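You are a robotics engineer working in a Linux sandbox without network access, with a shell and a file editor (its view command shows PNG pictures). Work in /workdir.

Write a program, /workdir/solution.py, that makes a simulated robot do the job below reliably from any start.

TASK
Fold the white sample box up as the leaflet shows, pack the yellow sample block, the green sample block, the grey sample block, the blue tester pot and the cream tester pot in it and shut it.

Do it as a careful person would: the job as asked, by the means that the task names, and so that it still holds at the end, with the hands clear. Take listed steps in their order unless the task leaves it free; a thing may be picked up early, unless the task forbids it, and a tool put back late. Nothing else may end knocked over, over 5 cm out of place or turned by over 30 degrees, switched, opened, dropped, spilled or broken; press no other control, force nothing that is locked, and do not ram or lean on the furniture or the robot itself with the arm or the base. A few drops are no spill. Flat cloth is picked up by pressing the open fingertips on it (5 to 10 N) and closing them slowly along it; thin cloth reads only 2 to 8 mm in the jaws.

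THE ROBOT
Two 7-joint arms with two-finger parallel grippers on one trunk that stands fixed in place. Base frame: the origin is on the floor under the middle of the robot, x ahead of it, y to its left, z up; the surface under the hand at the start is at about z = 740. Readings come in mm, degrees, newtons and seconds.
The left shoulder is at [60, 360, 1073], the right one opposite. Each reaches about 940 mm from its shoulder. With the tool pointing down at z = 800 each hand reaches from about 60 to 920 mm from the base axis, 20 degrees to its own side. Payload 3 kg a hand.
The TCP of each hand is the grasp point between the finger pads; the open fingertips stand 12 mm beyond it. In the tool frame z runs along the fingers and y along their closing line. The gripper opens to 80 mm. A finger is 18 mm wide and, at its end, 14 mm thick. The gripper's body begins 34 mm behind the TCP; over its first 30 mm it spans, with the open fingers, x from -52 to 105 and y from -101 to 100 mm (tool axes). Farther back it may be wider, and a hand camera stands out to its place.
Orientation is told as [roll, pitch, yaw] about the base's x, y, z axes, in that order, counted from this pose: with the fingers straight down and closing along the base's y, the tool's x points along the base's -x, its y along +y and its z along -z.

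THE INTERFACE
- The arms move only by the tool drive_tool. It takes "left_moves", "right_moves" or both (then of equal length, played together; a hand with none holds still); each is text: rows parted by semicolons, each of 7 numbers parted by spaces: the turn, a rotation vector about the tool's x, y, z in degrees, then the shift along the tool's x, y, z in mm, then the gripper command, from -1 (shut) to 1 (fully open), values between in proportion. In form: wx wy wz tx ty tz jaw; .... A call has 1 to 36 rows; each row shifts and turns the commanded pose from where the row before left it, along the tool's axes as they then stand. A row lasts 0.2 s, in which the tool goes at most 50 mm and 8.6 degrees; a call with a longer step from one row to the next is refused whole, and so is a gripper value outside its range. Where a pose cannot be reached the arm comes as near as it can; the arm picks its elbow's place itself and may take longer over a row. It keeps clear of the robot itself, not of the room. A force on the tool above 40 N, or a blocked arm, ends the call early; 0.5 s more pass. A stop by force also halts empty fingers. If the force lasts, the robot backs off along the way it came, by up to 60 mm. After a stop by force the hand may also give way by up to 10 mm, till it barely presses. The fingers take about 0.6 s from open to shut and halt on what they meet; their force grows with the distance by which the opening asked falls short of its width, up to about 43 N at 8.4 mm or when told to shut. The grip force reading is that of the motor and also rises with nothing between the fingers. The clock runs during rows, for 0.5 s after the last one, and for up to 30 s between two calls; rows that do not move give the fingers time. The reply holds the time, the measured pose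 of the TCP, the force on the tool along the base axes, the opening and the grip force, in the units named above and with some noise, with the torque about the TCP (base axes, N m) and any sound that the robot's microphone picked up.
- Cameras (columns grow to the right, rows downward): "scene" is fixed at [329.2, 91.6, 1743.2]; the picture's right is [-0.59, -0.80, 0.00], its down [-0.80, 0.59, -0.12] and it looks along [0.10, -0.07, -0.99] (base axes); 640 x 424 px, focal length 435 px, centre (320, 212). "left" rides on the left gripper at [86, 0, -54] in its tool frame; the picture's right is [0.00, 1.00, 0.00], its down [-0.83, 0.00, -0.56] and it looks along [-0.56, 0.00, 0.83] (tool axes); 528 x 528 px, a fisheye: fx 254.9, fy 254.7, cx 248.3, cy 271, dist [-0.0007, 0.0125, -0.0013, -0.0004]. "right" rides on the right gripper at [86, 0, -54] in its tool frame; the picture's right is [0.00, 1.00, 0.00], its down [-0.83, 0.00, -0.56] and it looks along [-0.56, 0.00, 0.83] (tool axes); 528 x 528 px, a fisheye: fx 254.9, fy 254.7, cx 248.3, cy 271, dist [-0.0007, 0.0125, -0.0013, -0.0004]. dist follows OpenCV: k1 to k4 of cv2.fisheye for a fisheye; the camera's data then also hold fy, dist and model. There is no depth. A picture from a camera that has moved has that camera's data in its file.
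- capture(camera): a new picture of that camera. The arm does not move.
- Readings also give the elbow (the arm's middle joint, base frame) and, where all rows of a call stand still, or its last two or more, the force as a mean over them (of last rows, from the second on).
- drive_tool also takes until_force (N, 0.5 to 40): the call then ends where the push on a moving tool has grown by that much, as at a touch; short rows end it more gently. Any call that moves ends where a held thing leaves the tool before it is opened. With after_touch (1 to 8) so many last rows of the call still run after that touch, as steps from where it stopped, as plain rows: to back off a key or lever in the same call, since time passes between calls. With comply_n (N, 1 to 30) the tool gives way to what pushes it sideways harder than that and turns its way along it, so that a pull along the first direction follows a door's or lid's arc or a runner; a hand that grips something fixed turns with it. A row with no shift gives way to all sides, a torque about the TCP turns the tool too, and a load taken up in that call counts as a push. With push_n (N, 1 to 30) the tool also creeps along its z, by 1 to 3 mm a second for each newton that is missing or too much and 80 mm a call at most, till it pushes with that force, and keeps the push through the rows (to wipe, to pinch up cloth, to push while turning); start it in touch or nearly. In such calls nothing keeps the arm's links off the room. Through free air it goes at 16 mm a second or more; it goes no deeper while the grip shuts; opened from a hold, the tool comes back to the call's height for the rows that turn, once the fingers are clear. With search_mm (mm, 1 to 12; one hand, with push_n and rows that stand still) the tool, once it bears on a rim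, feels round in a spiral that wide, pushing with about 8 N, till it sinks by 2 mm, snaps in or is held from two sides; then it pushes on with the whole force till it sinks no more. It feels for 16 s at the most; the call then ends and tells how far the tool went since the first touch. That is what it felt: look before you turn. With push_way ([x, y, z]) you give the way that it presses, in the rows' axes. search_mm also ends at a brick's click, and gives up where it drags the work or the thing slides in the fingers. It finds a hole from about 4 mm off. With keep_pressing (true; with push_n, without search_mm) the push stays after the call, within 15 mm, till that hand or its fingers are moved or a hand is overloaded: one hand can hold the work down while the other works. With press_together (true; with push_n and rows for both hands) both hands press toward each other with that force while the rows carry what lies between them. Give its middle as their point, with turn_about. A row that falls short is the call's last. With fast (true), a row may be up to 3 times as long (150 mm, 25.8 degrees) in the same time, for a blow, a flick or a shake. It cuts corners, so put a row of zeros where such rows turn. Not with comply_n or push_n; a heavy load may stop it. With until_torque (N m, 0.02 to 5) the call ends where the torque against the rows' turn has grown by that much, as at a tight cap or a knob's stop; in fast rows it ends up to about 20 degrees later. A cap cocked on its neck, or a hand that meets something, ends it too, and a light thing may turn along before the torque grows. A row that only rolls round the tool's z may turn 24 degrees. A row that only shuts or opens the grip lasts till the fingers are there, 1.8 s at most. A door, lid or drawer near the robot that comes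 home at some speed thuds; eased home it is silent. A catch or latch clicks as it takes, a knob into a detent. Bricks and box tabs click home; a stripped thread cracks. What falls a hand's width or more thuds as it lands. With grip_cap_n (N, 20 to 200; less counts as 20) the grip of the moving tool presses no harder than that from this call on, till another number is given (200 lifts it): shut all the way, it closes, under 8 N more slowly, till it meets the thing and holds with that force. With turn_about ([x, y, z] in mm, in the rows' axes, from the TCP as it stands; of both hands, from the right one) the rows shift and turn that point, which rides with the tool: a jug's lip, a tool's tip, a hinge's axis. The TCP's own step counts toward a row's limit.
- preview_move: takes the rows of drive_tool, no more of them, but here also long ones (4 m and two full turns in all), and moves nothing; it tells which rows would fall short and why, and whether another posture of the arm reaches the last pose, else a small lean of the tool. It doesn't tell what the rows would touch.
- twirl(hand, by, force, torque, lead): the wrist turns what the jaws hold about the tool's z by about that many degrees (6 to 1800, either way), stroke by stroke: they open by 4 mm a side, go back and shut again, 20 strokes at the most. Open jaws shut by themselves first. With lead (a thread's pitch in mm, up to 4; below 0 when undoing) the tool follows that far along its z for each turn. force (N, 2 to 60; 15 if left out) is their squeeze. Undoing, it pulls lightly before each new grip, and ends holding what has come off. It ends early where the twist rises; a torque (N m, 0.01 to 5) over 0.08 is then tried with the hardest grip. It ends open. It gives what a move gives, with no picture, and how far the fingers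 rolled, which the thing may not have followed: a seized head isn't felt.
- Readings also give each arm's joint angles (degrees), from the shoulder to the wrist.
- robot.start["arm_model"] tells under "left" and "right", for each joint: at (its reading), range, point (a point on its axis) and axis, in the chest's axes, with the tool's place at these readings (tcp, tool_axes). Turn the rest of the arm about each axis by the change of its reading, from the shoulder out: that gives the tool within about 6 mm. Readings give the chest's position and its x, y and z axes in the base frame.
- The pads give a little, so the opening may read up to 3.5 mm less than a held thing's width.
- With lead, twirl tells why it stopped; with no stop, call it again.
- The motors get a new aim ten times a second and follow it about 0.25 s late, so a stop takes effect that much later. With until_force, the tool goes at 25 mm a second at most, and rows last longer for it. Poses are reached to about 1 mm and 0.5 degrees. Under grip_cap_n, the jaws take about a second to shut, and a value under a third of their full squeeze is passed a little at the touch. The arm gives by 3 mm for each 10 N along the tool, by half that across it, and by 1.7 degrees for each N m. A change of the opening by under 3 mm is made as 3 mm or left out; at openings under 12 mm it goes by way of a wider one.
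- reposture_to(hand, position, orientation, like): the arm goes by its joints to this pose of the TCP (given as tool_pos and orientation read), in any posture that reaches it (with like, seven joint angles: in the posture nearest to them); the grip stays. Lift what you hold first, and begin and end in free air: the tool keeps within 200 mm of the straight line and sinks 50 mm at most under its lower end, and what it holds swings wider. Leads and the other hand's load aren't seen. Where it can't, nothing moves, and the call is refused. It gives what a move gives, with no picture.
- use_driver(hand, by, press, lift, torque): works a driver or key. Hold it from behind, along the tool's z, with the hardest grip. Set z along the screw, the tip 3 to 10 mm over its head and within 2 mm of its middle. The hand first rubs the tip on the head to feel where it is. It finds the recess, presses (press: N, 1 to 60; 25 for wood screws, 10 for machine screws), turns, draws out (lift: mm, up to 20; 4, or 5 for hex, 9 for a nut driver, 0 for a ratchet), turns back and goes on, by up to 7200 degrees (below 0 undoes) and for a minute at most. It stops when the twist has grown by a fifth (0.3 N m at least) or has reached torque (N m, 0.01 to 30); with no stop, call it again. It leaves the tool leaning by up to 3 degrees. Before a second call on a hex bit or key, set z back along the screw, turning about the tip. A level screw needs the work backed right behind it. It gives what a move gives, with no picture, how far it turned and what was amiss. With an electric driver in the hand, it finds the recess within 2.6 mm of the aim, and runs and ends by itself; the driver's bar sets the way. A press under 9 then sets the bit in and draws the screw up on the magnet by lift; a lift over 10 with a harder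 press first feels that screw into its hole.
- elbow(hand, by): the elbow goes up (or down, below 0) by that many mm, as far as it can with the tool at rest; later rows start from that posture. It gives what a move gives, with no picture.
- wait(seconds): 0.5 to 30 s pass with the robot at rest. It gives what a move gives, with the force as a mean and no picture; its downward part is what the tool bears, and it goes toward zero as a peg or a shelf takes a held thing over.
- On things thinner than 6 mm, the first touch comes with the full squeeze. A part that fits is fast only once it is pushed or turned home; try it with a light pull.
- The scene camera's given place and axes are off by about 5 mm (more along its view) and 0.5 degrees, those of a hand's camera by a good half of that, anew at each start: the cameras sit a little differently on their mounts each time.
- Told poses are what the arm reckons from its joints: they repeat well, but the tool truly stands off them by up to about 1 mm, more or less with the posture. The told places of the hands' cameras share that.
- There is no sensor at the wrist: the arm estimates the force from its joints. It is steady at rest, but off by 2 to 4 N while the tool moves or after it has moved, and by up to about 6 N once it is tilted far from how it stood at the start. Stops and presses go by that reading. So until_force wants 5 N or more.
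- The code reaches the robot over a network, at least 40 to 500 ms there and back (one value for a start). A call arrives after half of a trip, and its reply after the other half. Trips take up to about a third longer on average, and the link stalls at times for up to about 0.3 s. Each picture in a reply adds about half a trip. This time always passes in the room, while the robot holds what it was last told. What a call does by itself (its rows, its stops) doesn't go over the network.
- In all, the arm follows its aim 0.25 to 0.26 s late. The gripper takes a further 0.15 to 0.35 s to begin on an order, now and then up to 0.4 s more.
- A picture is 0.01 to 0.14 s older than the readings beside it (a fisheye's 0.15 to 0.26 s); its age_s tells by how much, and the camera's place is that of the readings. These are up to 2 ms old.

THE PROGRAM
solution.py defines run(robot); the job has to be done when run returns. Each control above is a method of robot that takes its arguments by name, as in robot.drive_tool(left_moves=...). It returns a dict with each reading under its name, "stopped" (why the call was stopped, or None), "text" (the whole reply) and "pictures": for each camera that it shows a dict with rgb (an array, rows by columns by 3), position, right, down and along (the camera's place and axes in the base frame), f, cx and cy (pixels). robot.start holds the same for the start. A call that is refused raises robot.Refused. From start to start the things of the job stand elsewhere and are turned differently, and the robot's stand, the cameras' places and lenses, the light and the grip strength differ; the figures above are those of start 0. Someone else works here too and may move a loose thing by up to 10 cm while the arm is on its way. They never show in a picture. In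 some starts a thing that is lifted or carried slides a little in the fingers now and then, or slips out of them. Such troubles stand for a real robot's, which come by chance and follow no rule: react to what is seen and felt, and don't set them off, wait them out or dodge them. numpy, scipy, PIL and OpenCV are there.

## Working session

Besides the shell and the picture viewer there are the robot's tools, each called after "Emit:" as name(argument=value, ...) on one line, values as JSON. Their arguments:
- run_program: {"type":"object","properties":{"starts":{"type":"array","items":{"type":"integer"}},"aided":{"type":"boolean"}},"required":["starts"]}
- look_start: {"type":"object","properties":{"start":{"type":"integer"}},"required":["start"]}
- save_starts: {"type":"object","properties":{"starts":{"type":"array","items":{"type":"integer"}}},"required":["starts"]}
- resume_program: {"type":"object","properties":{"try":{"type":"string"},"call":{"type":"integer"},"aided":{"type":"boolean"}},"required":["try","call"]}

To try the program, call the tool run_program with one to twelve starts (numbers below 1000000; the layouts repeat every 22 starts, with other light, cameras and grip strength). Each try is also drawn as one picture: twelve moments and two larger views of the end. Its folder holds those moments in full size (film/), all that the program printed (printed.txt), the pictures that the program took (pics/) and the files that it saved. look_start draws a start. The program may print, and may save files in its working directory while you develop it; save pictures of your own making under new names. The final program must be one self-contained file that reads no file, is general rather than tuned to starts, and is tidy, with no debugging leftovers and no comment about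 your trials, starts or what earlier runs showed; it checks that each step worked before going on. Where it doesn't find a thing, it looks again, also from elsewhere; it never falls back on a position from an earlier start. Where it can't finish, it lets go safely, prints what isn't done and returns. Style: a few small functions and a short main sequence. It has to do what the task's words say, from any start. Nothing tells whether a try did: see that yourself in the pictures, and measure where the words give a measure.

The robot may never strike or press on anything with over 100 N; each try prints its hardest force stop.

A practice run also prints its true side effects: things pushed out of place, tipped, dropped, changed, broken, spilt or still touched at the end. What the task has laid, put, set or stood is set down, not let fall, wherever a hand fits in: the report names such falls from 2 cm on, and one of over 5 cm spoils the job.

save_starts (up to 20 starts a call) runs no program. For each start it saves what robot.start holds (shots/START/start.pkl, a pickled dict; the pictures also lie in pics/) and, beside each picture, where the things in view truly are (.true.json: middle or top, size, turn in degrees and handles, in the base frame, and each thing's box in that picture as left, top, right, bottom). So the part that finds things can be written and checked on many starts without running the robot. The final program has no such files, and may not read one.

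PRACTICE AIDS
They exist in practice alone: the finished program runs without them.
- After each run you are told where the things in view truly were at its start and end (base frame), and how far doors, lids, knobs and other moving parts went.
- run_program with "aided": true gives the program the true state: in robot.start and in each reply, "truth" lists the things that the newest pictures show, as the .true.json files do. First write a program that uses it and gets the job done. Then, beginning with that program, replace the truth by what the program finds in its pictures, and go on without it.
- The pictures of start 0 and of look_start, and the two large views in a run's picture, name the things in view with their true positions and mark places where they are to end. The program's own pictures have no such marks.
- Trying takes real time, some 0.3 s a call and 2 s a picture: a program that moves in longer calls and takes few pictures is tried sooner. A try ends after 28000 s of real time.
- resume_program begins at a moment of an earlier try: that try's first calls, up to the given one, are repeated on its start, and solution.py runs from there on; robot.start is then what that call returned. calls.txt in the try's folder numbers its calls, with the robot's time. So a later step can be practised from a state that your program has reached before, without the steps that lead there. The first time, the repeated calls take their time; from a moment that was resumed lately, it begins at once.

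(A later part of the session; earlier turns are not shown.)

```bash
cd /workdir; cat src/c_arm.py src/d_bench.py
```

```text
# ---------------------------------------------------------------- the arms

CLEAR = 210
SHOULDER = np.array([60, -360, 1073.0])
LIMITS = np.array([[-164, -99, -164, 6, -164, -33, -199], [164, 99, 164, 174, 164, 179, 109]])
LINKS = [(0, (0, -55, 0), (0, 55, 0), 60), (1, (0, 0, -310), (0, 0, -200), 58), (1, (0, 45, -190), (0, 85, 0), 46),
         (2, (0, 0, 0), (-88, 0, 0), 50), (2, (-88, 0, -35), (-88, 0, 75), 46)]
RADII = np.repeat([link[3] for link in LINKS], 5)
HAND = np.vstack([grid((-22, 22, 44), (-102, 102, 34), (-100, -34, 66)), grid((-52, 105, 157), (-20, 20, 40), (-84, -36, 48)),
                  grid((-9, 9, 18), (-54, 54, 108), (TIP, TIP, 1))])


def postures(p, R):
    """Joint angles with which the right arm reaches a pose, sampled along its last joint."""
    q7, branch = grid((-209, 119, 2), (-1, 1, 2)).T
    R6 = R @ rot(Z, -q7)
    d = p - R6 @ [-88, 0, 207] - SHOULDER
    upper, lower = np.hypot(82.5, 316), np.hypot(82.5, 384)
    dx, _, dz = np.einsum('ni,nij->jn', d, R6)
    with np.errstate(invalid='ignore'):
        bend = np.arccos(((d * d).sum(1) - upper ** 2 - lower ** 2) / (2 * upper * lower))
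        q4 = np.degrees(bend + np.arctan(82.5 / 316) + np.arctan(82.5 / 384))
        c, s = cs(q4)
        a, b = 82.5 * c - 316 * s - 82.5, 82.5 * s + 316 * c + 384
        q6 = wrap(-np.degrees(np.arctan2(dx, dz) + branch * np.arccos(b / np.hypot(dx, dz))) - 90) + 90
    q4, q6, q7, a, b, d, R6 = (v[np.isfinite(q6)] for v in (q4, q6, q7, a, b, d, R6))
    if not len(q6):
        return np.zeros((0, 7))
    R5 = R6 @ rot(Y, -q6)
    x, y, _ = np.einsum('ni,nij->jn', (d - b[:, None] * R5[:, :, 2]) / a[:, None], R5)
    q5 = np.degrees(np.arctan2(-y, x))
    shoulder = Rotation.from_matrix(R5 @ rot(Z, -q5) @ rot(Y, -q4)).as_euler('ZYZ', degrees=True)
    return np.vstack([np.column_stack([first, q4, q5, q6, q7]) for first in (shoulder, wrap(shoulder * [1, -1, 1] + [180, 0, 180]))])


def balls(q):
    """For rows of joint angles, the centres of balls that cover the right arm from its elbow on, and points of its hand."""
    R3 = Rotation.from_euler('ZYZ', q[:, :3], degrees=True).as_matrix()
    R4 = R3 @ rot(Y, q[:, 3])
    R5 = R4 @ rot(Z, q[:, 4])
    elbow = SHOULDER + R3 @ [82.5, 0, 316]
    wrist = elbow + R4 @ [-82.5, 0, 384]
    R6 = R5 @ rot(Y, q[:, 5])
    frames = (elbow, R4), (wrist, R5), (wrist, R6)
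    centres = [frames[k][0] + frames[k][1] @ v for k, a, b, _ in LINKS for v in np.linspace(a, b, 5)]
    return np.stack(centres, 1), (wrist + R6 @ [-88, 0, 207])[:, None] + HAND @ (R6 @ rot(Z, q[:, 6])).swapaxes(1, 2)


def gaps(points, others):
    return cdist(points.reshape(-1, 3), others[0]).reshape(*points.shape[:2], -1)


def from_above(way):
    """A way with the descent to it from a height that is clear of the box."""
    entry = backed(way[0], TABLE + CLEAR - way[0][0][2])
    return [entry, *between(entry, way[0]), *way[1:]]


class Arm:
    def __init__(self, bench, name):
        self.bench, self.robot, self.name = bench, bench.robot, name
        self.side = 1 if name == 'left' else -1
        self.mirror = np.diag([1.0, -self.side, 1.0])
        self.mount = np.zeros(6)
        self.take(self.robot.start)
        self.aim, self.jaw = self.pose, self.width

    @property
    def other(self):
        return self.bench.arms[self.side > 0]

    def take(self, reply):
        keys = 'tool_pos', 'orientation', 'gripper_width', 'joint angles'
        position, turn, self.width, self.joints = (np.array(reply[f'{self.name}_{key}'], float) for key in keys)
        self.pose = position, Rotation.from_euler('xyz', turn, degrees=True).as_matrix() @ DOWN
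        self.bench.clicks += reply['text'].count('click')
        return reply

    def look(self):
        self.robot.wait(seconds=.5)
        return View(self.robot.capture(camera=self.name)['pictures'][self.name], self.mount)

    def rows(self, poses, step):
        """Rows of drive_tool through the poses, each with the pose at which it ends."""
        (p0, R0), rows = self.aim, []
        for p, R in poses:
            turn = Rotation.from_matrix(R0.T @ R).as_rotvec(degrees=True)
            n = int(np.ceil(max(1, np.linalg.norm(p - p0) / step, np.linalg.norm(turn) / 8.4)))
            for k in range(n):
                shift = (R0 @ rot(turn, k / n)).T @ (p - p0) / n
                text = ' '.join('%.3f' % v for v in (*turn / n, *shift, min(1, self.jaw / 40 - 1)))
                rows.append((text, (p0 + (p - p0) * (k + 1) / n, R0 @ rot(turn, (k + 1) / n))))
            p0, R0 = p, R
        return rows

    def move(self, *poses, jaw=None, step=45, **options):
        """Drive through the poses; tells whether until_force ended the move."""
        self.jaw = self.jaw if jaw is None else jaw
        while poses:
            rows = self.rows(poses, step)
            reply = self.take(self.robot.drive_tool(**{self.name + '_moves': ';'.join(text for text, _ in rows[:36])}, **options))
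            self.aim, poses = rows[:36][-1][1], [pose for _, pose in rows[36:]]
            if reply['stopped'] or 'out of reach' in reply['text']:
                self.aim = self.pose
                if 'left the tool' in reply['text']:
                    poses = [pose for _, pose in rows[int(re.search(r'in row (\d+)', reply['text'])[1]) - 1:]]
                elif reply['stopped'] and 'until_force' in options and 'its limit' not in reply['text']:
                    return True
                else:
                    raise Trouble(f'the {self.name} arm was held up')
        return False

    def grip(self, jaw, **options):
        self.move(*[self.aim] * 3, jaw=jaw, **options)

    def check_pinch(self):
        if not 1.5 < self.width < 6:
            raise Trouble('the card is not between the fingers')

    def touch(self, pose, force=6):
        return self.move(pose, step=2, until_force=force)

    def press(self, force, jaw=None):
        self.move(*[self.aim] * 5, jaw=jaw, push_n=force, keep_pressing=True)

    def rise(self, height):
        """Draw the fingers back till their tips are at a height over the table."""
        self.take(self.robot.wait(seconds=.5))
        self.aim = self.pose
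        self.move(backed(self.aim, max(0, TABLE + TIP + height - self.aim[0][2])), step=25)
        self.aim = self.pose

    def room(self, q, beside):
        """For rows of joint angles, the room (mm) to the surroundings, the other arm and the joints' ends."""
        links, hand = (points @ self.mirror for points in balls(q))
        others, other_hand = (points @ self.other.mirror for points in balls(beside[None]))
        return np.min([(np.minimum(self.bench.off_fixtures(links), (gaps(links, others) - RADII).min(2) - 5) - RADII).min(1),
                       3 * (gaps(hand, others) - RADII).min((1, 2)), 3 * (gaps(links, other_hand).min(2) - RADII).min(1),
                       3 * np.minimum(q - LIMITS[0], LIMITS[1] - q).min(1), 3 * (q[:, 3] - 30), 3 * (125 - np.abs(q[:, 4])),
                       8 + np.abs(q[:, 5])], axis=0)

    def plan(self, *poses, travel=False, beside=None, then=()):
        """The best joint angles at the first pose for driving on through the others, and the room that they leave.

        The other arm stands as it does, or with the joint angles beside; then is a way that it is to go afterwards.
        """
        beside = self.other.joints if beside is None else beside
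        options = [postures(self.mirror @ p, self.mirror @ R @ self.mirror) for p, R in poses]
        if not all(map(len, options)):
            return None, -np.inf
        start = q = options[0]
        room = np.full(len(q), np.inf)
        for later in options:
            q, before = later[cdist(q, later).argmin(1)], q
            room = np.min([room, self.room(q, beside), 120 - (np.abs(q - before) * [2, 2, 2, 2, 2, 1, 1]).max(1)], axis=0)
        for share in (.2, .4, .6, .8) if travel else ():
            slack = max(10, 15 - self.room(self.joints[None], beside)[0] * share)
            room = np.minimum(room, self.room(start + share * (self.joints - start), beside) + slack)
        elbow = balls(start)[0][:, 2]
        by_door = not self.bench.leaflet or min(self.side, self.bench.leaflet.yaw) > 0
        awkward = 3 * np.abs(start[:, 0]) if by_door else .3 * np.abs(start[:, 0]) + np.hypot(elbow[:, 1] + 500, np.minimum(0, elbow[:, 2] - 1250))
        picks = np.argsort(awkward + 20 * np.maximum(0, 30 - room))[:120:6]
        for k in picks if then else ():
            room[k] = min(room[k], self.other.plan(*from_above(then), travel=True, beside=q[k])[1])
        best = min(picks, key=lambda k: awkward[k] + 20 * max(0, 30 - room[k]))
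        return start[best], min(room[best], *(self.bench.off_fixtures(p + HAND @ R.T).min() for p, R in poses))

    def go(self, pose, *later, least=0, then=()):
        """Travel by the joints to a pose in free air, in a posture that suits the later poses."""
        for out in (0, 30, 60, 90):
            entry = pose[0] + out * X
            joints, room = self.plan((entry, pose[1]), pose, *later, travel=True, then=then)
            if room < least:
                raise Trouble(f'the {self.name} arm has no room')
            if joints[3] < 160:
                break
        turn = Rotation.from_matrix(pose[1] @ DOWN).as_euler('xyz', degrees=True)
        self.take(self.robot.reposture_to(hand=self.name, position=entry.tolist(), orientation=turn.tolist(), like=joints.tolist()))
        self.aim = self.pose
        if np.linalg.norm(self.pose[0] - entry) > 10:
            raise Trouble(f'the {self.name} arm was held up')
        if out:
            self.move(pose)

    def approach(self, jaw, *way, then=()):
        """Get ready over the first pose of a way."""
        self.go(*from_above(way), then=then)
        self.move(backed(way[0], 95), jaw=jaw)

    def let_go(self):
        """Set down whatever is still in the fingers and lift the hand off the work."""
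        if self.jaw == 0 and self.width > 30:
            self.touch(above(self.aim, TABLE + TIP + 4 - self.aim[0][2]), 8)
        if self.jaw == 0 and self.width > 1.5:
            self.grip(self.width + 10)
        if self.pose[0][2] < TABLE + 100:
            self.rise(120)

    def rest(self):
        pose = self.bench.home + 300 * self.side * Y, DOWN
        if np.linalg.norm(self.pose[0] - pose[0]) > 10:
            self.rise(CLEAR if self.bench.leaflet else 380)
            self.go(pose, least=-40)


# ---------------------------------------------------------------- the bench

class Item:
    def __init__(self, name, x, y, yaw):
        self.name, self.frame, self.block = name, Frame(x, y, yaw), 'block' in name

    def off(self, points):
        half, radius = ((20, 27.5), 0) if self.block else ((0, 0), 21)
        return np.linalg.norm(np.maximum(np.abs(self.frame.local(points)[..., :2]) - half, 0), axis=-1) - radius

    def width(self, turn):
        return 42 if not self.block else 55 if abs(wrap(turn, 180)) < 45 else 40

    def grasp(self, turn):
        return self.frame.pose((0, 0, 8), stance(turn))


def fit_item(views, name, spots, finest):
    """Find a sample by its hue; the grey one, which hardly differs from the table, by its label and its edges."""
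    block, colours = 'block' in name, COLOURS[name]
    poses = np.array([(x, y, yaw) for x, y, _ in spots for yaw in range(0, 360 if block else 1, 20)])
    sign = (lambda view: view.like(colours), BLOCK if block else POT) if colours else (View.pale, LABEL)
    pose, score, view = max(((*fit([view], *sign, poses, 6, finest), view) for view in views), key=lambda found: found[1])
    if not colours:
        poses = np.array([pose, [*Frame(*pose)(0, -32, 0)[:2], pose[2] + 180]])
        pose, _ = fit([view], lambda view: view.bright / .15, BLOCK * [1, 1, 1, 1, 1, 0], poses, 2, finest, np.abs)
    return Item(name, *pose) if score > .55 else None


class Bench:
    """The two arms and what their cameras have found."""

    def __init__(self, robot):
        self.robot, self.clicks, self.attempt = robot, 0, 0
        self.leaflet, self.end, self.box, self.upright = None, 330, None, False
        self.items, self.packed = {}, []
        self.arms = [Arm(self, 'left'), Arm(self, 'right')]

    def off_fixtures(self, points):
        """The distance from the leaflet, from the door past one end of the bench and from the things at its other end."""
        x, y, _ = np.moveaxis(points, -1, 0)
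        if not self.leaflet:
            return np.minimum(points[..., 2] - TABLE - 265, np.hypot(np.maximum(0, 390 - np.abs(y)), np.maximum(0, np.abs(x - 290) - 50)))
        u, v, z = np.moveaxis(self.leaflet.local(points), -1, 0)
        way = np.sign(self.leaflet.yaw)
        before = way * (x - self.leaflet.x) + 160
        door = np.hypot(np.maximum(0, self.end + 50 - way * y - .6 * np.minimum(0, before + 60)), np.maximum(0, before))
        return np.min([np.max([np.abs(u) - 210, .44 * z - .9 * v, z - 265, v - 195], axis=0),
                       door, np.maximum(940 - self.end + way * y, z - np.clip(265 + v, 140, 265))], axis=0)

    def room(self, item, turn):
        """How far the hand that grasps an item keeps from the leaflet, the open box and the other items."""
        p, R = item.grasp(turn)
        half = item.width(turn) / 2 + 6
        body = p + HAND @ R.T
        fingers = p + grid((-9, 9, 9), (-half - 14, half + 14, half / 3), (0, 0, 1)) @ R.T
        rooms = [self.off_fixtures(body).min()]
        rooms += [other.off(fingers).min() + 5 for other in self.items.values() if other.name != item.name]
        if self.upright:
            x, y, z = self.box.local(np.vstack([body, fingers])).T
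            rooms.append(np.max([np.abs(x) - 83, -83 - y, y - 290, np.where(y < 75, z - 45, -99)], axis=0).min() + 5)
        return min(rooms)

    def rest(self):
        for arm in self.arms:
            arm.let_go()
        for arm in sorted(self.arms, key=lambda arm: arm.side * arm.pose[0][1]):
            arm.rest()

    @property
    def home(self):
        """The point between the resting hands; from behind the leaflet it lies farther out and away from the door."""
        return np.array([690, min(0, self.end - 492), 1130] if self.leaflet and self.leaflet.yaw > 0 else [600, 0, 1130])

    def survey(self):
        self.rest()
        self.views = [arm.look() for arm in self.arms]

    def tour(self, arm):
        """Views from over the middle of the work, with the hand turned three ways."""
        middle, views = self.box(0, 60, 320) if self.box else (600, 0, TABLE + 380), []
        middle = np.clip(middle, (520, 50 * arm.side - 80, 0), (640, 50 * arm.side + 80, 2000))
        for yaw in (0, -80, -160):
            arm.go((middle, stance(yaw * arm.side) @ DOWN))
            views.append(arm.look())
        arm.rest()
        return views

    def search(self, name, look):
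        """What look finds in the survey's views, or else in views from other places."""
        found = look(self.views)
        for arm in self.arms:
            found = found or look(self.tour(arm))
        if not found:
            raise Trouble(f'the {name} is not to be seen')
        return found

    def find_leaflet(self, finest):
        def look(views):
            pose, score = fit(views, View.white, LEAFLET, poses, 12, finest)
            return score > .3 and Frame(*pose)

        poses = np.vstack([grid((620, 880, 12), (-200, 200, 12), (-104, -76, 3.5)), grid((380, 560, 12), (-200, 250, 12), (76, 104, 3.5))])
        self.leaflet = self.search('leaflet', look)

    def find_blank(self):
        def look(views):
            pose, score = fit(views, View.white, BLANK, poses[self.leaflet.local(poses)[:, 1] < -130], 16, 6)
            return score > .35 and Frame(*pose[:2], wrap(pose[2], 180), 1 if abs(wrap(pose[2])) < 90 else -1)

        poses = grid((300, 820, 16), (-300, 300, 16), (0, 355, 5))
        self.box = self.search('blank', look)

    def find_end(self):
        """How far to the side the bench ends; past that end, the floor shows redder than the top."""
        way, ends = np.sign(self.leaflet.yaw), np.arange(300, 560, 4)
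        view = self.views[int(way < 0)]
        poses = np.array([(self.leaflet.x + 150 * way, way * end, 90 - 90 * way) for end in ends])
        steps = view.steps(view.hue @ [-4, 4], outline([(200, 0, 0), (-200, 0, 0)]), poses, 5)
        self.end = ends[np.nansum(steps, 1).argmax()]

    def fit_box(self, views, shape, far, step):
        """The best place for an outline of the box near the place where it was, and its score."""
        box = self.box
        poses = grid((-far, far, step), (-far, far, step), (-far / 4, far / 4, step / 2)) + box.numbers
        (x, y, yaw), score = fit(views, View.card, shape * [box.side, 1, 1, box.side, 1, 1], poses, step, 2.6)
        return Frame(x, y, wrap(yaw, 180), box.side), score

    def find_box(self, shape):
        def look(views):
            box, score = max((self.fit_box(views, shape, *extent) for extent in ((8, 2), (120, 8))), key=lambda found: found[1])
            return score > .25 and box

        self.survey()
        self.box, self.shape = self.search('box', look), shape
        return self.box

    def confirm(self, arm):
        """Make sure that the box has not been moved since it was found; gives the views, that of the arm first."""
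        views = [arm.look(), arm.other.look()]
        here, anywhere = (max(self.fit_box([view], self.shape, *extent)[1] for view in views) for extent in ((4, 2), (104, 8)))
        if anywhere > max(.3, here + .1):
            raise Trouble('the box has been moved')
        return views

    def check_gone(self, panel, rest):
        """Make sure that an outline is no longer where it was, seen from the rest of the box."""
        self.find_box(rest)
        if self.fit_box(self.views, panel, 4, 2)[1] > .4:
            raise Trouble('the card did not fold')

    def find_items(self):
        spots = grid((-400, 400, 7), (-400, 110, 7), (0, 0, 1))
        spots = spots[(np.abs(spots[:, 0]) > 225) | (spots[:, 1] < -20)] @ self.leaflet.axes.T + self.leaflet.origin
        for name in [name for name in COLOURS if name not in self.packed]:
            self.items[name] = self.search(name, lambda views: fit_item(views, name, spots, 3) or self.items.get(name))
            if self.upright and np.abs(self.box.local(self.items[name].frame.origin)).max() < 75:
                self.packed.append(self.items.pop(name).name)

    def berth(self, least, y):
        """Where the box is to lie: square to the leaflet, clear of it and within reach."""
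        yaw, y = wrap(self.leaflet.yaw + 90, 180), y * self.box.side + .6 * self.home[1]
        foot = self.leaflet.x - np.tan(np.radians(yaw)) * (y - self.leaflet.y)
        gap = np.clip(680 - foot, least, 260) if self.leaflet.yaw > 0 else -np.clip(foot - 470, 260, 330 if self.upright else 260)
        return Frame(foot + gap, y, yaw, self.box.side)


def get_ready(bench):
    """Find the leaflet and the blank, and learn from the blank how each camera sits."""
    bench.survey()
    bench.find_leaflet(8)
    bench.find_end()
    bench.find_blank()
    bench.back, bench.front = bench.arms[::bench.box.side]
    for arm, first in zip(bench.arms, bench.views):
        arm.mount = calibrate([first, *bench.tour(arm)], bench.box.numbers)
    bench.find_leaflet(4)


# ---------------------------------------------------------------- moving the samples

def take(bench, arm, item, turn, way):
    """Look at an item from close by and grasp it, in a posture that suits the way that it is to go."""
    arm.approach(80, item.grasp(turn), *way)
    (near, far), spots = bench.confirm(arm), item.frame.origin + grid((-126, 126, 7), (-126, 126, 7), (0, 0, 1))
    seen = fit_item([near], item.name, spots, 1.5) or fit_item([far], item.name, spots, 3)
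    if not seen:
        del bench.items[item.name]
        raise Trouble(f'the {item.name} is not where it was')
    yaw = item.frame.yaw + wrap(seen.frame.yaw - item.frame.yaw, 180) * item.block
    seen = bench.items[item.name] = Item(item.name, seen.frame.x, seen.frame.y, yaw)
    if bench.room(seen, turn) < 2 or arm.plan(seen.grasp(turn))[1] < 0:
        raise Trouble(f'there is no room to grasp the {item.name}')
    arm.move(above(seen.grasp(turn), 60), above(seen.grasp(turn), 24), jaw=item.width(turn) + 14)
    if arm.move(seen.grasp(turn), step=4, until_force=8):
        raise Trouble(f'the fingers came down on the {item.name}')
    arm.grip(0, grip_cap_n=20)
    if not -5 < arm.width - item.width(turn) < 12:
        raise Trouble(f'the {item.name} was not grasped')


def put(arm, way):
    """Lift what the hand holds, carry it along a way, set it down and let go."""
    width = float(arm.width)
    arm.move((arm.aim[0] * [1, 1, 0] + way[0][0] * Z, arm.aim[1]), *way[1:-1], above(way[-1], 22), step=25)
    if arm.width < width - 12:
        raise Trouble('a sample slipped out of the fingers')
    arm.move(way[-1], step=4, until_force=8)
    arm.grip(width + 7)
    arm.move(above(arm.aim, 25), step=10)


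def grasps(bench, item, turns):
    """The ways (room, arm, turn) to grasp an item, the roomiest first."""
    ways = []
    for turn in turns:
        room = bench.room(item, turn)
        for arm in bench.arms if room > 4 else ():
            near = arm.side * item.frame.y / 100
            ways.append((min(room, arm.plan(item.grasp(turn))[1], 20) + near - abs(wrap(turn, 90)) * item.block, arm, turn))
    return sorted((way for way in ways if way[0] > -20), key=lambda way: -way[0])


def shift(bench, item, zone, wanted=lambda item: True):
    """Set an item down at the nearest free spot outside a zone; tells whether there was one."""
    spots = grid((-330, 330, 10), (-210, -50, 10), (0, 0, 1))
    cost = np.linalg.norm(spots - bench.leaflet.local(item.frame.origin), axis=1) - spots[:, 1]
    spots = [bench.leaflet(*spot)[:2] for spot in spots[np.argsort(cost)]]
    turns = [turn for turn in range(0, 360, 15) if abs(wrap(turn, 90)) < 20]
    for _, arm, turn in grasps(bench, item, turns):
        start, square = item.grasp(turn), turn - wrap(turn, 90) * item.block
        for x, y in (spot for spot in spots if abs(spot[1]) < 295):
            for yaw in (90, 0, 180, 270):
                moved = Item(item.name, x, y, bench.leaflet.yaw + yaw - square)
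                if moved.off(zone).min() < 8 or bench.room(moved, square) < 10:
                    continue
                way = [above(start, 45), *between(above(start, 45), above(moved.grasp(square), 45)), moved.grasp(square)]
                if arm.plan(way[-1])[1] > 18 and arm.plan(start, *way)[1] > 4 and wanted(moved):
                    take(bench, arm, item, turn, way)
                    put(arm, way)
                    bench.items[item.name] = moved
                    return True
    return False


def footprint(box, shape):
    """Points all over the table area that the box covers."""
    points = np.vstack([shape, TRAY, WINGS * .7, FLAP * .85])[:, :3]
    return np.vstack([points * [k, 1, 0] for k in (0, .3, .6, 1)]) @ box.axes.T + box.origin


def packing_ways(bench, item, slot):
    """The ways (score, item, arm, turn, poses) to carry an item round the open lid into a slot."""
    box, ways = bench.box, []
    x, y, _ = box.local(item.frame.origin)
    corners = [(x, y), (200 * np.sign(x), y), (200 * np.sign(x), -30)] if y > -30 or abs(x) > 200 else [(x, y)]
    for score, arm, turn in grasps(bench, item, range(0, 360, 180 if item.block else 30)):
        for yaw in slot[3]:
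            start, goal = item.grasp(turn), box.pose((*slot[1:3], 11), stance(yaw))
            way = [(box(*corner, 82), start[1]) for corner in corners + [(0, -30)]]
            way += [*between(way[-1], (way[-1][0], goal[1])), above(goal, 59), goal]
            room = arm.plan(start, *way)[1]
            if room > 8:
                ways.append((score + min(room, 20) + 3 * np.trace(start[1].T @ goal[1]), item, arm, turn, way))
    return ways


SLOTS = [('block', 0, 52, [90]), ('pot', 0, 5, [90, -90]), ('pot', 0, -42, [90, -90]),
         ('block', -47, -2, [0, 180]), ('block', 47, -2, [0, 180])]


def pack(bench, slot):
    """Put a sample of the slot's kind into it."""
    box = prepare(bench, TRAY, 250, -120)
    if len(bench.packed) > SLOTS.index(slot):
        return
    items = [item for item in bench.items.values() if slot[0] in item.name]
    ways = [way for item in items for way in packing_ways(bench, item, slot)]
    if not ways:
        if not any(shift(bench, item, footprint(box, TRAY), lambda moved: packing_ways(bench, moved, slot)) for item in items):
            raise Trouble(f'no {slot[0]} can be carried to the box')
        return pack(bench, slot)
    _, item, arm, turn, way = max(ways, key=lambda way: way[0])
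    take(bench, arm, item, turn, way)
    put(arm, way)
    arm.move(way[-2], above(way[-3], 80))
    bench.packed.append(bench.items.pop(item.name).name)


# ---------------------------------------------------------------- moving the box

def low_corner(turn):
    return 9 * np.sign(round(turn[2, 0], 3))


def hold(arm, point, turn, jaw, force=26, target=None, then=()):
    """Press the card down at a point, leaving room for the way that the other arm is then to go."""
    box = arm.bench.box
    spot = box.pose(point, turn, (low_corner(turn), 0, TIP))
    arm.approach(jaw, spot, *along(spot, box, target or box), then=then)
    arm.bench.confirm(arm)
    arm.move(above(spot, 7))
    if not arm.touch(above(spot, -6)):
        raise Trouble('there is no card to hold down')
    arm.press(force)


def along(pose, box, target):
    """The poses of a hand that rides with the box to a new place."""
    frames = [box.toward(target, share) for share in np.linspace(0, 1, 7)[1:]]
    return [(frame(*box.local(pose[0])), frame.axes @ box.axes.T @ pose[1]) for frame in frames]


def slide(bench, target):
    """Slide the box over the table with the fingertips on its lid."""
    hold(bench.back, (0, 150, 2), stance(-90), 80, 13, target)
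    bench.back.move(*along(bench.back.aim, bench.box, target), step=4, push_n=13)
    bench.box = target


def carry_tray(bench, target, tipped=0):
    """Take the tray by a side wall, set it on its base and slide it to a place."""
    arm, crease = bench.front, np.array([0, 81.5, 1.5])

    def wall(angle, z=30):
        return bench.box.pose(crease + rot(X, -angle) @ ([-81.5, -40, z] - crease), stance(90, -angle))

    way = [wall(angle) for angle in range(tipped, -1, -10)] + along(wall(0), bench.box, target)
    arm.approach(40, wall(tipped, 70), *way)
    arm.move(wall(tipped, 70), wall(tipped), step=20)
    arm.grip(0, grip_cap_n=20)
    arm.check_pinch()
    arm.move(*[wall(angle) for angle in range(tipped, -1, -2)])
    arm.move(*along(arm.aim, bench.box, target), step=10)
    arm.grip(30)
    bench.box, bench.upright = target, True


def prepare(bench, shape, least, y, fingers=()):
    """Look at the bench, clear the samples out of the way and bring the box to its berth."""
    for _ in range(12):
        box = bench.find_box(shape)
        bench.find_items()
        target = bench.berth(least, y)
        zone = np.vstack([footprint(box.toward(target, share), shape) for share in np.linspace(0, 1, 9)]
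                         + [target(*spot, 0) + grid((-16, 16, 16), (-16, 16, 16), (0, 0, 1)) for spot in fingers])
        in_the_way = [item for item in bench.items.values() if item.off(zone).min() < 3]
        if in_the_way:
            if not any(shift(bench, item, zone) for item in sorted(in_the_way, key=lambda item: -bench.leaflet.local(item.frame.origin)[1])):
                raise Trouble('there is no free spot for a sample')
        elif np.linalg.norm(target.origin - box.origin) > 9 or abs(target.yaw - box.yaw) > 3.5:
            (carry_tray if bench.upright else slide)(bench, target)
        else:
            return box
    raise Trouble('the box does not come to lie clear')
```

```bash
cd /workdir; cat src/e_fold.py; cat mk; cat dall; cat d3
```

```text
# ---------------------------------------------------------------- folding

class Panel:
    """A panel of the blank and the finger edge that folds it, in the upright plane across its crease."""

    def __init__(self, box, crease, out, width, turn, wedge=0, edge=None):
        self.box, self.width = box, width
        self.crease, self.out = np.array([*crease, 0.0]), np.array([*out, 0.0])
        self.turn = rot(np.cross(Z, self.out), wedge) @ turn
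        self.edge = np.array(edge or (low_corner(turn), -14 * np.sign(turn[:, 1] @ self.out), TIP))

    def at(self, u, z):
        return self.box.pose(self.crease + self.out * u + Z * z, self.turn, self.edge)

    def behind(self, angle, radius):
        c, s = cs(angle)
        return self.at(radius * c + 1.5 * s, 1.5 + radius * s - 1.5 * c)

    def read(self, arm):
        p, R = arm.pose
        d = self.box.local(p + R @ self.box.flip @ self.edge) - self.crease
        return d @ self.out, d[2]

    def lifting(self, low, end):
        L = self.width
        return [self.at(L + 8, 3)] + [self.at((L - 4) * cs(a)[0], max(3, (L - 3) * cs(a)[1] - low - a / 18)) for a in range(10, end + 1, 7)]


def scoop(arm, panel, way, give=5.5, more=2.5):
    """Press on a flat panel's cut edge and lift it by friction, so that a finger can get under it."""
    L, give = panel.width, give + .4 * arm.bench.attempt
    arm.approach(0, *way)
    arm.move(panel.at(L + 7, 5))
    arm.move(panel.at(L + 7, -2), step=2)
    floor, aim = panel.read(arm)[1] - 1, L + 1.5 - give
    for _ in range(4):
        arm.move(panel.at(aim, floor), step=3)
        edge = panel.read(arm)[0]
        load = edge - aim
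        if edge < L - 9:
            return arm.move(panel.at(L + 8, 3), step=10)
        if -.3 < load - give < 1:
            break
        aim -= 1.1 * (give - load)

    def arc(angle):
        c, s = cs(angle)
        press = load + more * np.interp(angle, (0, 10, 22, 40), (0, 1, 1, -1))
        return panel.at(edge - L + (L - press) * c, floor + (L - press + press * c) * s)

    c, s = cs(45)
    arm.move(*map(arc, np.r_[np.arange(0, 20, 85 / L), np.arange(20, 47, 170 / L)]))
    note('scoop', floor + 1, edge - L, load, np.hypot(*np.subtract(panel.read(arm), (edge - L, 0))) - L)
    arm.move(panel.at((L + 6) * c, (L + 6) * s), panel.at(L + 8, (L + 6) * s), step=10)


def overbend(arm, panel, peak, dwell):
    """Push a lifted panel past upright and hold it there, since the card springs back."""
    L = panel.width
    way = panel.lifting(6, 80) + [panel.behind(a, L - 9) for a in [*range(90, peak, 8), peak]]
    arm.move(way[0])
    arm.move(*way[1:], step=8)
    arm.robot.wait(seconds=dwell)
    arm.move(*[panel.behind(a, L - 9) for a in range(peak, 70, -20)], panel.at(15, L + 15), step=15)


def half(shape, s):
    return shape[shape[:, 0] * s > 0]


def fold_side(bench, s):
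    flat = np.vstack([LID, FRONT, half(SIDES, -min(s, 0))])
    box = prepare(bench, np.vstack([flat, half(SIDES, s)]), 195 - 45 * s, -25, [(150, -28), (-150, -28)])
    lying, lifted = (Panel(box, (81.5 * s, -28), (s, 0), 47, stance(90, 15), wedge) for wedge in (-3, 0))
    way = [lying.at(54, 0), lifted.behind(153, 38)]
    hold(bench.back, (-31 * s, 59, 3), stance(-90, -5), 57 - 7 * s, then=way)
    scoop(bench.front, lying, way)
    overbend(bench.front, lifted, 153, 28)
    bench.front.rest()
    bench.check_gone(half(SIDES, s), flat)


def fold_ear(bench, sx, sy):
    """Pinch an ear and turn it about its crease."""
    box = prepare(bench, np.vstack([LID, FRONT]), 178, -5)
    arm, holder = (bench.front, bench.back)[::-sy]

    def pose(angle, yaw, up=41):
        swing = rot(Y, 8 * sx) @ rot(Z, sx * sy * angle)
        return box.pose([81.5 * sx, 78.3 * sy, 1.5] + swing @ [0, 38 * sy - 2, up], swing @ stance(yaw), (0, 0, 0))

    hold(holder, (0, 30 - 180 * sy, 3), stance(90 * sy, 10 * sy), 80)
    ways = {yaw: [pose(angle, yaw) for angle in range(0, 150, 21)] for yaw in (90, -90)}
    yaw = max(ways, key=lambda yaw: arm.plan(*ways[yaw])[1])
    arm.approach(50, *ways[yaw])
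    arm.move(pose(0, yaw), step=20)
    arm.grip(0, grip_cap_n=20)
    arm.check_pinch()
    arm.move(*[pose(angle, yaw) for angle in np.linspace(0, 146, 20)[1:]])
    arm.robot.wait(seconds=10)
    arm.check_pinch()
    arm.move(*[pose(angle, yaw) for angle in np.linspace(146, 85, 9)[1:]])
    arm.grip(25)
    arm.move(pose(85, yaw, 110))
    arm.rest()


def fold_front(bench):
    """With the sides drawn upright by their back ears, roll the front wall over and press its tabs home."""
    box, arm, turn = prepare(bench, np.vstack([LID, FRONT]), 190, -5, [(50, -205)]), bench.front, stance(180)

    def finger(angle, back):
        (c, s), (c2, s2) = cs(angle), cs(2 * angle)
        return box.pose((50, -81.5 + 6.6 * s + 33 * s2 - 1.5 * c2 - back, 48.8 + 6.6 * c + 33 * c2 + 1.5 * s2), turn)

    lying = Panel(box, (50, -112.5), (0, -1), 70, stance(180, 0, 6), -2)
    way = [lying.at(77, 0), finger(35, 14), finger(72, 15)]
    hold(bench.back, (0, 90, 48), stance(-90, -3), 78, then=way)
    bench.back.press(26, 67)
    scoop(arm, lying, way, 5, 2)
    way = Panel(box, (50, -81.5), (0, -1), 101, turn).lifting(10, 87)
    arm.move(way[0])
    arm.move(*way[1:], step=12)
    arm.move(*[finger(angle, 14) for angle in range(0, 40, 5)], step=8)
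    for jaw in (16, 32, 50):
        arm.move(*[finger(35, 14 + jaw / 2)] * 3, jaw=jaw)
    for angle, jaw in ((42, 50), (48, 52), (54, 51), (60, 41), (66, 35), (72, 30)):
        arm.move(*[finger(angle, jaw / 2)] * 3, jaw=jaw)
    arm.move(box.pose((50, -68.4, 12.5), turn), step=4)
    bench.back.rise(60)
    for _ in range(4):
        arm.move(*[box.pose((50, -78.2, 14.5), turn)] * 4, jaw=0, grip_cap_n=200)
        if arm.width < 6:
            raise Trouble('the front wall is not between the fingers')
        arm.grip(14)
        arm.touch(box.pose((50, -78.2, 1), turn), 12)
        arm.move(*[arm.aim] * 8, push_n=22)
        arm.aim = arm.pose
        if bench.clicks:
            return arm.grip(40)
    raise Trouble('the tabs did not click home')


def raise_back(bench):
    """Fold the back crease by tipping the tray over while the lid is held flat."""
    box, arm = prepare(bench, LID, 190, -170), bench.front

    def finger(angle, press):
        return box.pose([0, 81.5, 1.5] + rot(X, -angle) @ [0, press - 164.5, 12], stance(90, 10), (-9, 0, TIP))

    hold(bench.back, (0, 254, 2), stance(-90, -20), 80, 22)
    arm.approach(0, finger(0, -15), finger(45, 2), finger(92, 2))
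    arm.move(above(finger(0, -15), 20), finger(0, -8))
    arm.move(finger(0, 4), step=3)
    arm.move(*[finger(angle, 4 if angle < 30 else 2) for angle in np.linspace(0, 92, 36)[1:]])
    arm.robot.wait(seconds=20)
    arm.move(*[finger(angle, 1) for angle in range(92, 55, -3)], finger(56, -25))
    arm.rest()
    bench.check_gone(TRAY, LID)


def fold_flap(bench):
    """Bend the flap only a little: its spring against the front wall is what keeps the lid shut."""
    box = prepare(bench, LID, 190, -170, [(0, 343)])
    lying = Panel(box, (0, 281.3), (0, 1), 39, stance(0, 0, 8), -3)
    lifted = Panel(box, (0, 281.3), (0, 1), 39, stance(-90, -8), edge=(-9, 0, TIP))
    way = [lying.at(46, 0), lifted.at(47, 3), lifted.behind(96, 30)]
    hold(bench.front, (0, 147, 2), stance(90), 80, 28, then=way)
    scoop(bench.back, lying, way, 4.5, 1.5)
    overbend(bench.back, lifted, 96, .5)
    bench.back.rest()
    bench.check_gone(FLAP, WINGS)


def fold_wing(bench, s, rest):
    box = prepare(bench, np.vstack([half(WINGS, s), half(WINGS, 1)]), 212 - 23 * s, -170, [(137 * s, 244)])
    lying, lifted = (Panel(box, (77 * s, 255), (s, 0), 38, stance(-90, -15), wedge) for wedge in (-3, 0))
    way = [lying.at(45, 0), lifted.behind(160, 29)]
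    hold(bench.front, (-10 * s, 147, 2), stance(90), 70, 28, then=way)
    scoop(bench.back, lying, way, 4.5, 1.5)
    overbend(bench.back, lifted, 160, 15)
    bench.back.rest()
    bench.check_gone(half(WINGS, s), rest)


def set_upright(bench):
    carry_tray(bench, bench.find_box(BENT_FLAP), 40)
    bench.find_box(TRAY)


def shut(bench):
    """Swing the lid over, steer its flap in behind the front wall and press it level."""
    box, front, back = prepare(bench, TRAY, 190, -120), bench.front, bench.back

    def lid(angle):
        c, s = cs(angle)
        hinge, radius, up = (1.5, 195 + angle / 12, 22) if angle <= 70 else (1.5, 179, 0)
        if angle > 90:
            hinge, radius = 48.3, np.interp(angle, (94, 118), (132, 92))
        return box.pose((0, 81.5 + radius * c + 1.5 * s, hinge + radius * s - 1.5 * c), stance(-90, -20), (-9, 0, TIP - up))

    def flap(angle, radius=38, back=0):
        (c, s), (c2, s2) = cs(22), cs(angle)
        return box.pose((0, 81.5 - 153 * c - radius * c2 - back, 48.3 + 153 * s - radius * s2), stance(90, 24), (-9, 0, TIP - 8))

    hold(front, (0, -80, 51), stance(90, 28), 70, 10)
    back.go(box.pose((0, 340, 190), stance(-90, -20)), *map(lid, range(26, 183, 26)))
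    back.move(lid(26), jaw=0)
    back.move(*map(lid, range(30, 132, 4)), step=15)
    front.rise(56)
    front.move(flap(0, 90), jaw=60)
    back.move(*map(lid, [*range(134, 159, 4), 159]), step=15)
    front.move(flap(26, 70), flap(26, 45), step=15)
    front.move(flap(26, 39), *map(flap, range(29, 88, 3)), step=3)
    for angle, way in ((161, 1), (163, 3), (165, 5), (167, 6.5), (169, 8)):
        back.move(lid(angle), step=1.5)
        front.move(flap(86, 38, way), step=3)
    front.move(flap(86, 38, 20), step=3)
    front.move(flap(0, 130))
    back.move(*map(lid, range(170, 183)))
    back.robot.wait(seconds=20)
    back.move(above(back.aim, 25), step=2)


# ---------------------------------------------------------------- the job

def steps():
    """The job as (what is done, function, arguments), in the leaflet's order."""
    return [('find the blank', get_ready),
            *[('fold a side up', fold_side, s) for s in (-1, 1)],
            *[('fold an ear in', fold_ear, sx, sy) for sy in (-1, 1) for sx in (1, -1)],
            ('fold the front wall', fold_front),
            ('fold the back wall up', raise_back),
            ('fold the flap in', fold_flap),
            ('fold the near wing in', fold_wing, -1, half(WINGS, 1)),
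            ('fold the far wing in', fold_wing, 1, BENT_FLAP),
            ('set the box on its base', set_upright),
            *[(f'pack a {slot[0]}', pack, slot) for slot in SLOTS],
            ('shut the lid', shut)]


def insist(bench, step, *arguments):
    """Do a step, and begin it again from a new look when it goes wrong."""
    for bench.attempt in range(5):
        try:
            step(bench, *arguments)
            return True
        except (Trouble, bench.robot.Refused) as trouble:
            print('Trouble:', trouble)
    return False


def run(robot):
    bench, todo = Bench(robot), steps()
    while todo and insist(bench, *todo[0][1:]):
        todo.pop(0)
    insist(bench, Bench.rest)
    print('Not done: ' + ', '.join(step[0] for step in todo) if todo else 'The box is folded, packed and shut.')
#!/usr/bin/env python3
"""./mk [last] | ./mk RUN FIRST [LAST] | ./mk final"""
import os, sys, glob, json
a=sys.argv[1:]; src=''.join(open(f).read() for f in sorted(glob.glob('/workdir/src/[a-e]_*.py')))
if a==['final']: open('/workdir/solution.py','w').write(src); sys.exit()
state,first,last=None,0,99
if len(a)==1: last=int(a[0])
if len(a)>1:
    d=glob.glob('/workdir/runs/%03d_start%s'%(int(a[0].split(':')[0]),(a[0]+':*').split(':')[1]))[0]; first=int(a[1]); last=int(a[2]) if len(a)>2 else 99
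    state=[json.loads(l.split(' ',2)[2]) for l in open(d+'/states.txt') if l.startswith('STATE %d '%first)][-1]
    print('resume',d.split('/')[-1],'call',state['call'])
open('/workdir/solution.py','w').write(src+open('/workdir/dev/hook.py').read()+'\nSTATE, FIRST, LAST, PEEK = %r, %d, %d, %r\n'%(state,first,last,bool(os.environ.get('PEEK'))))
#!/bin/bash
# mock over layouts
echo "$@" | tr ' ' '\n' | OMP_NUM_THREADS=1 xargs -P2 -I{} sh -c 'timeout 560 python3 dev/dry2.py {} > /tmp/dry{}.txt 2>&1'
for s in "$@"; do grep -v '^   ' /tmp/dry$s.txt | tail -${N:-5} | cut -c1-150; grep '^   [0-9R]' /tmp/dry$s.txt | cut -c1-110 | head -${N:-5}; done
#!/bin/bash
OMP_NUM_THREADS=1 python3 -u /workdir/dev/dry3.py "$@" 2>&1 | tail -70
```

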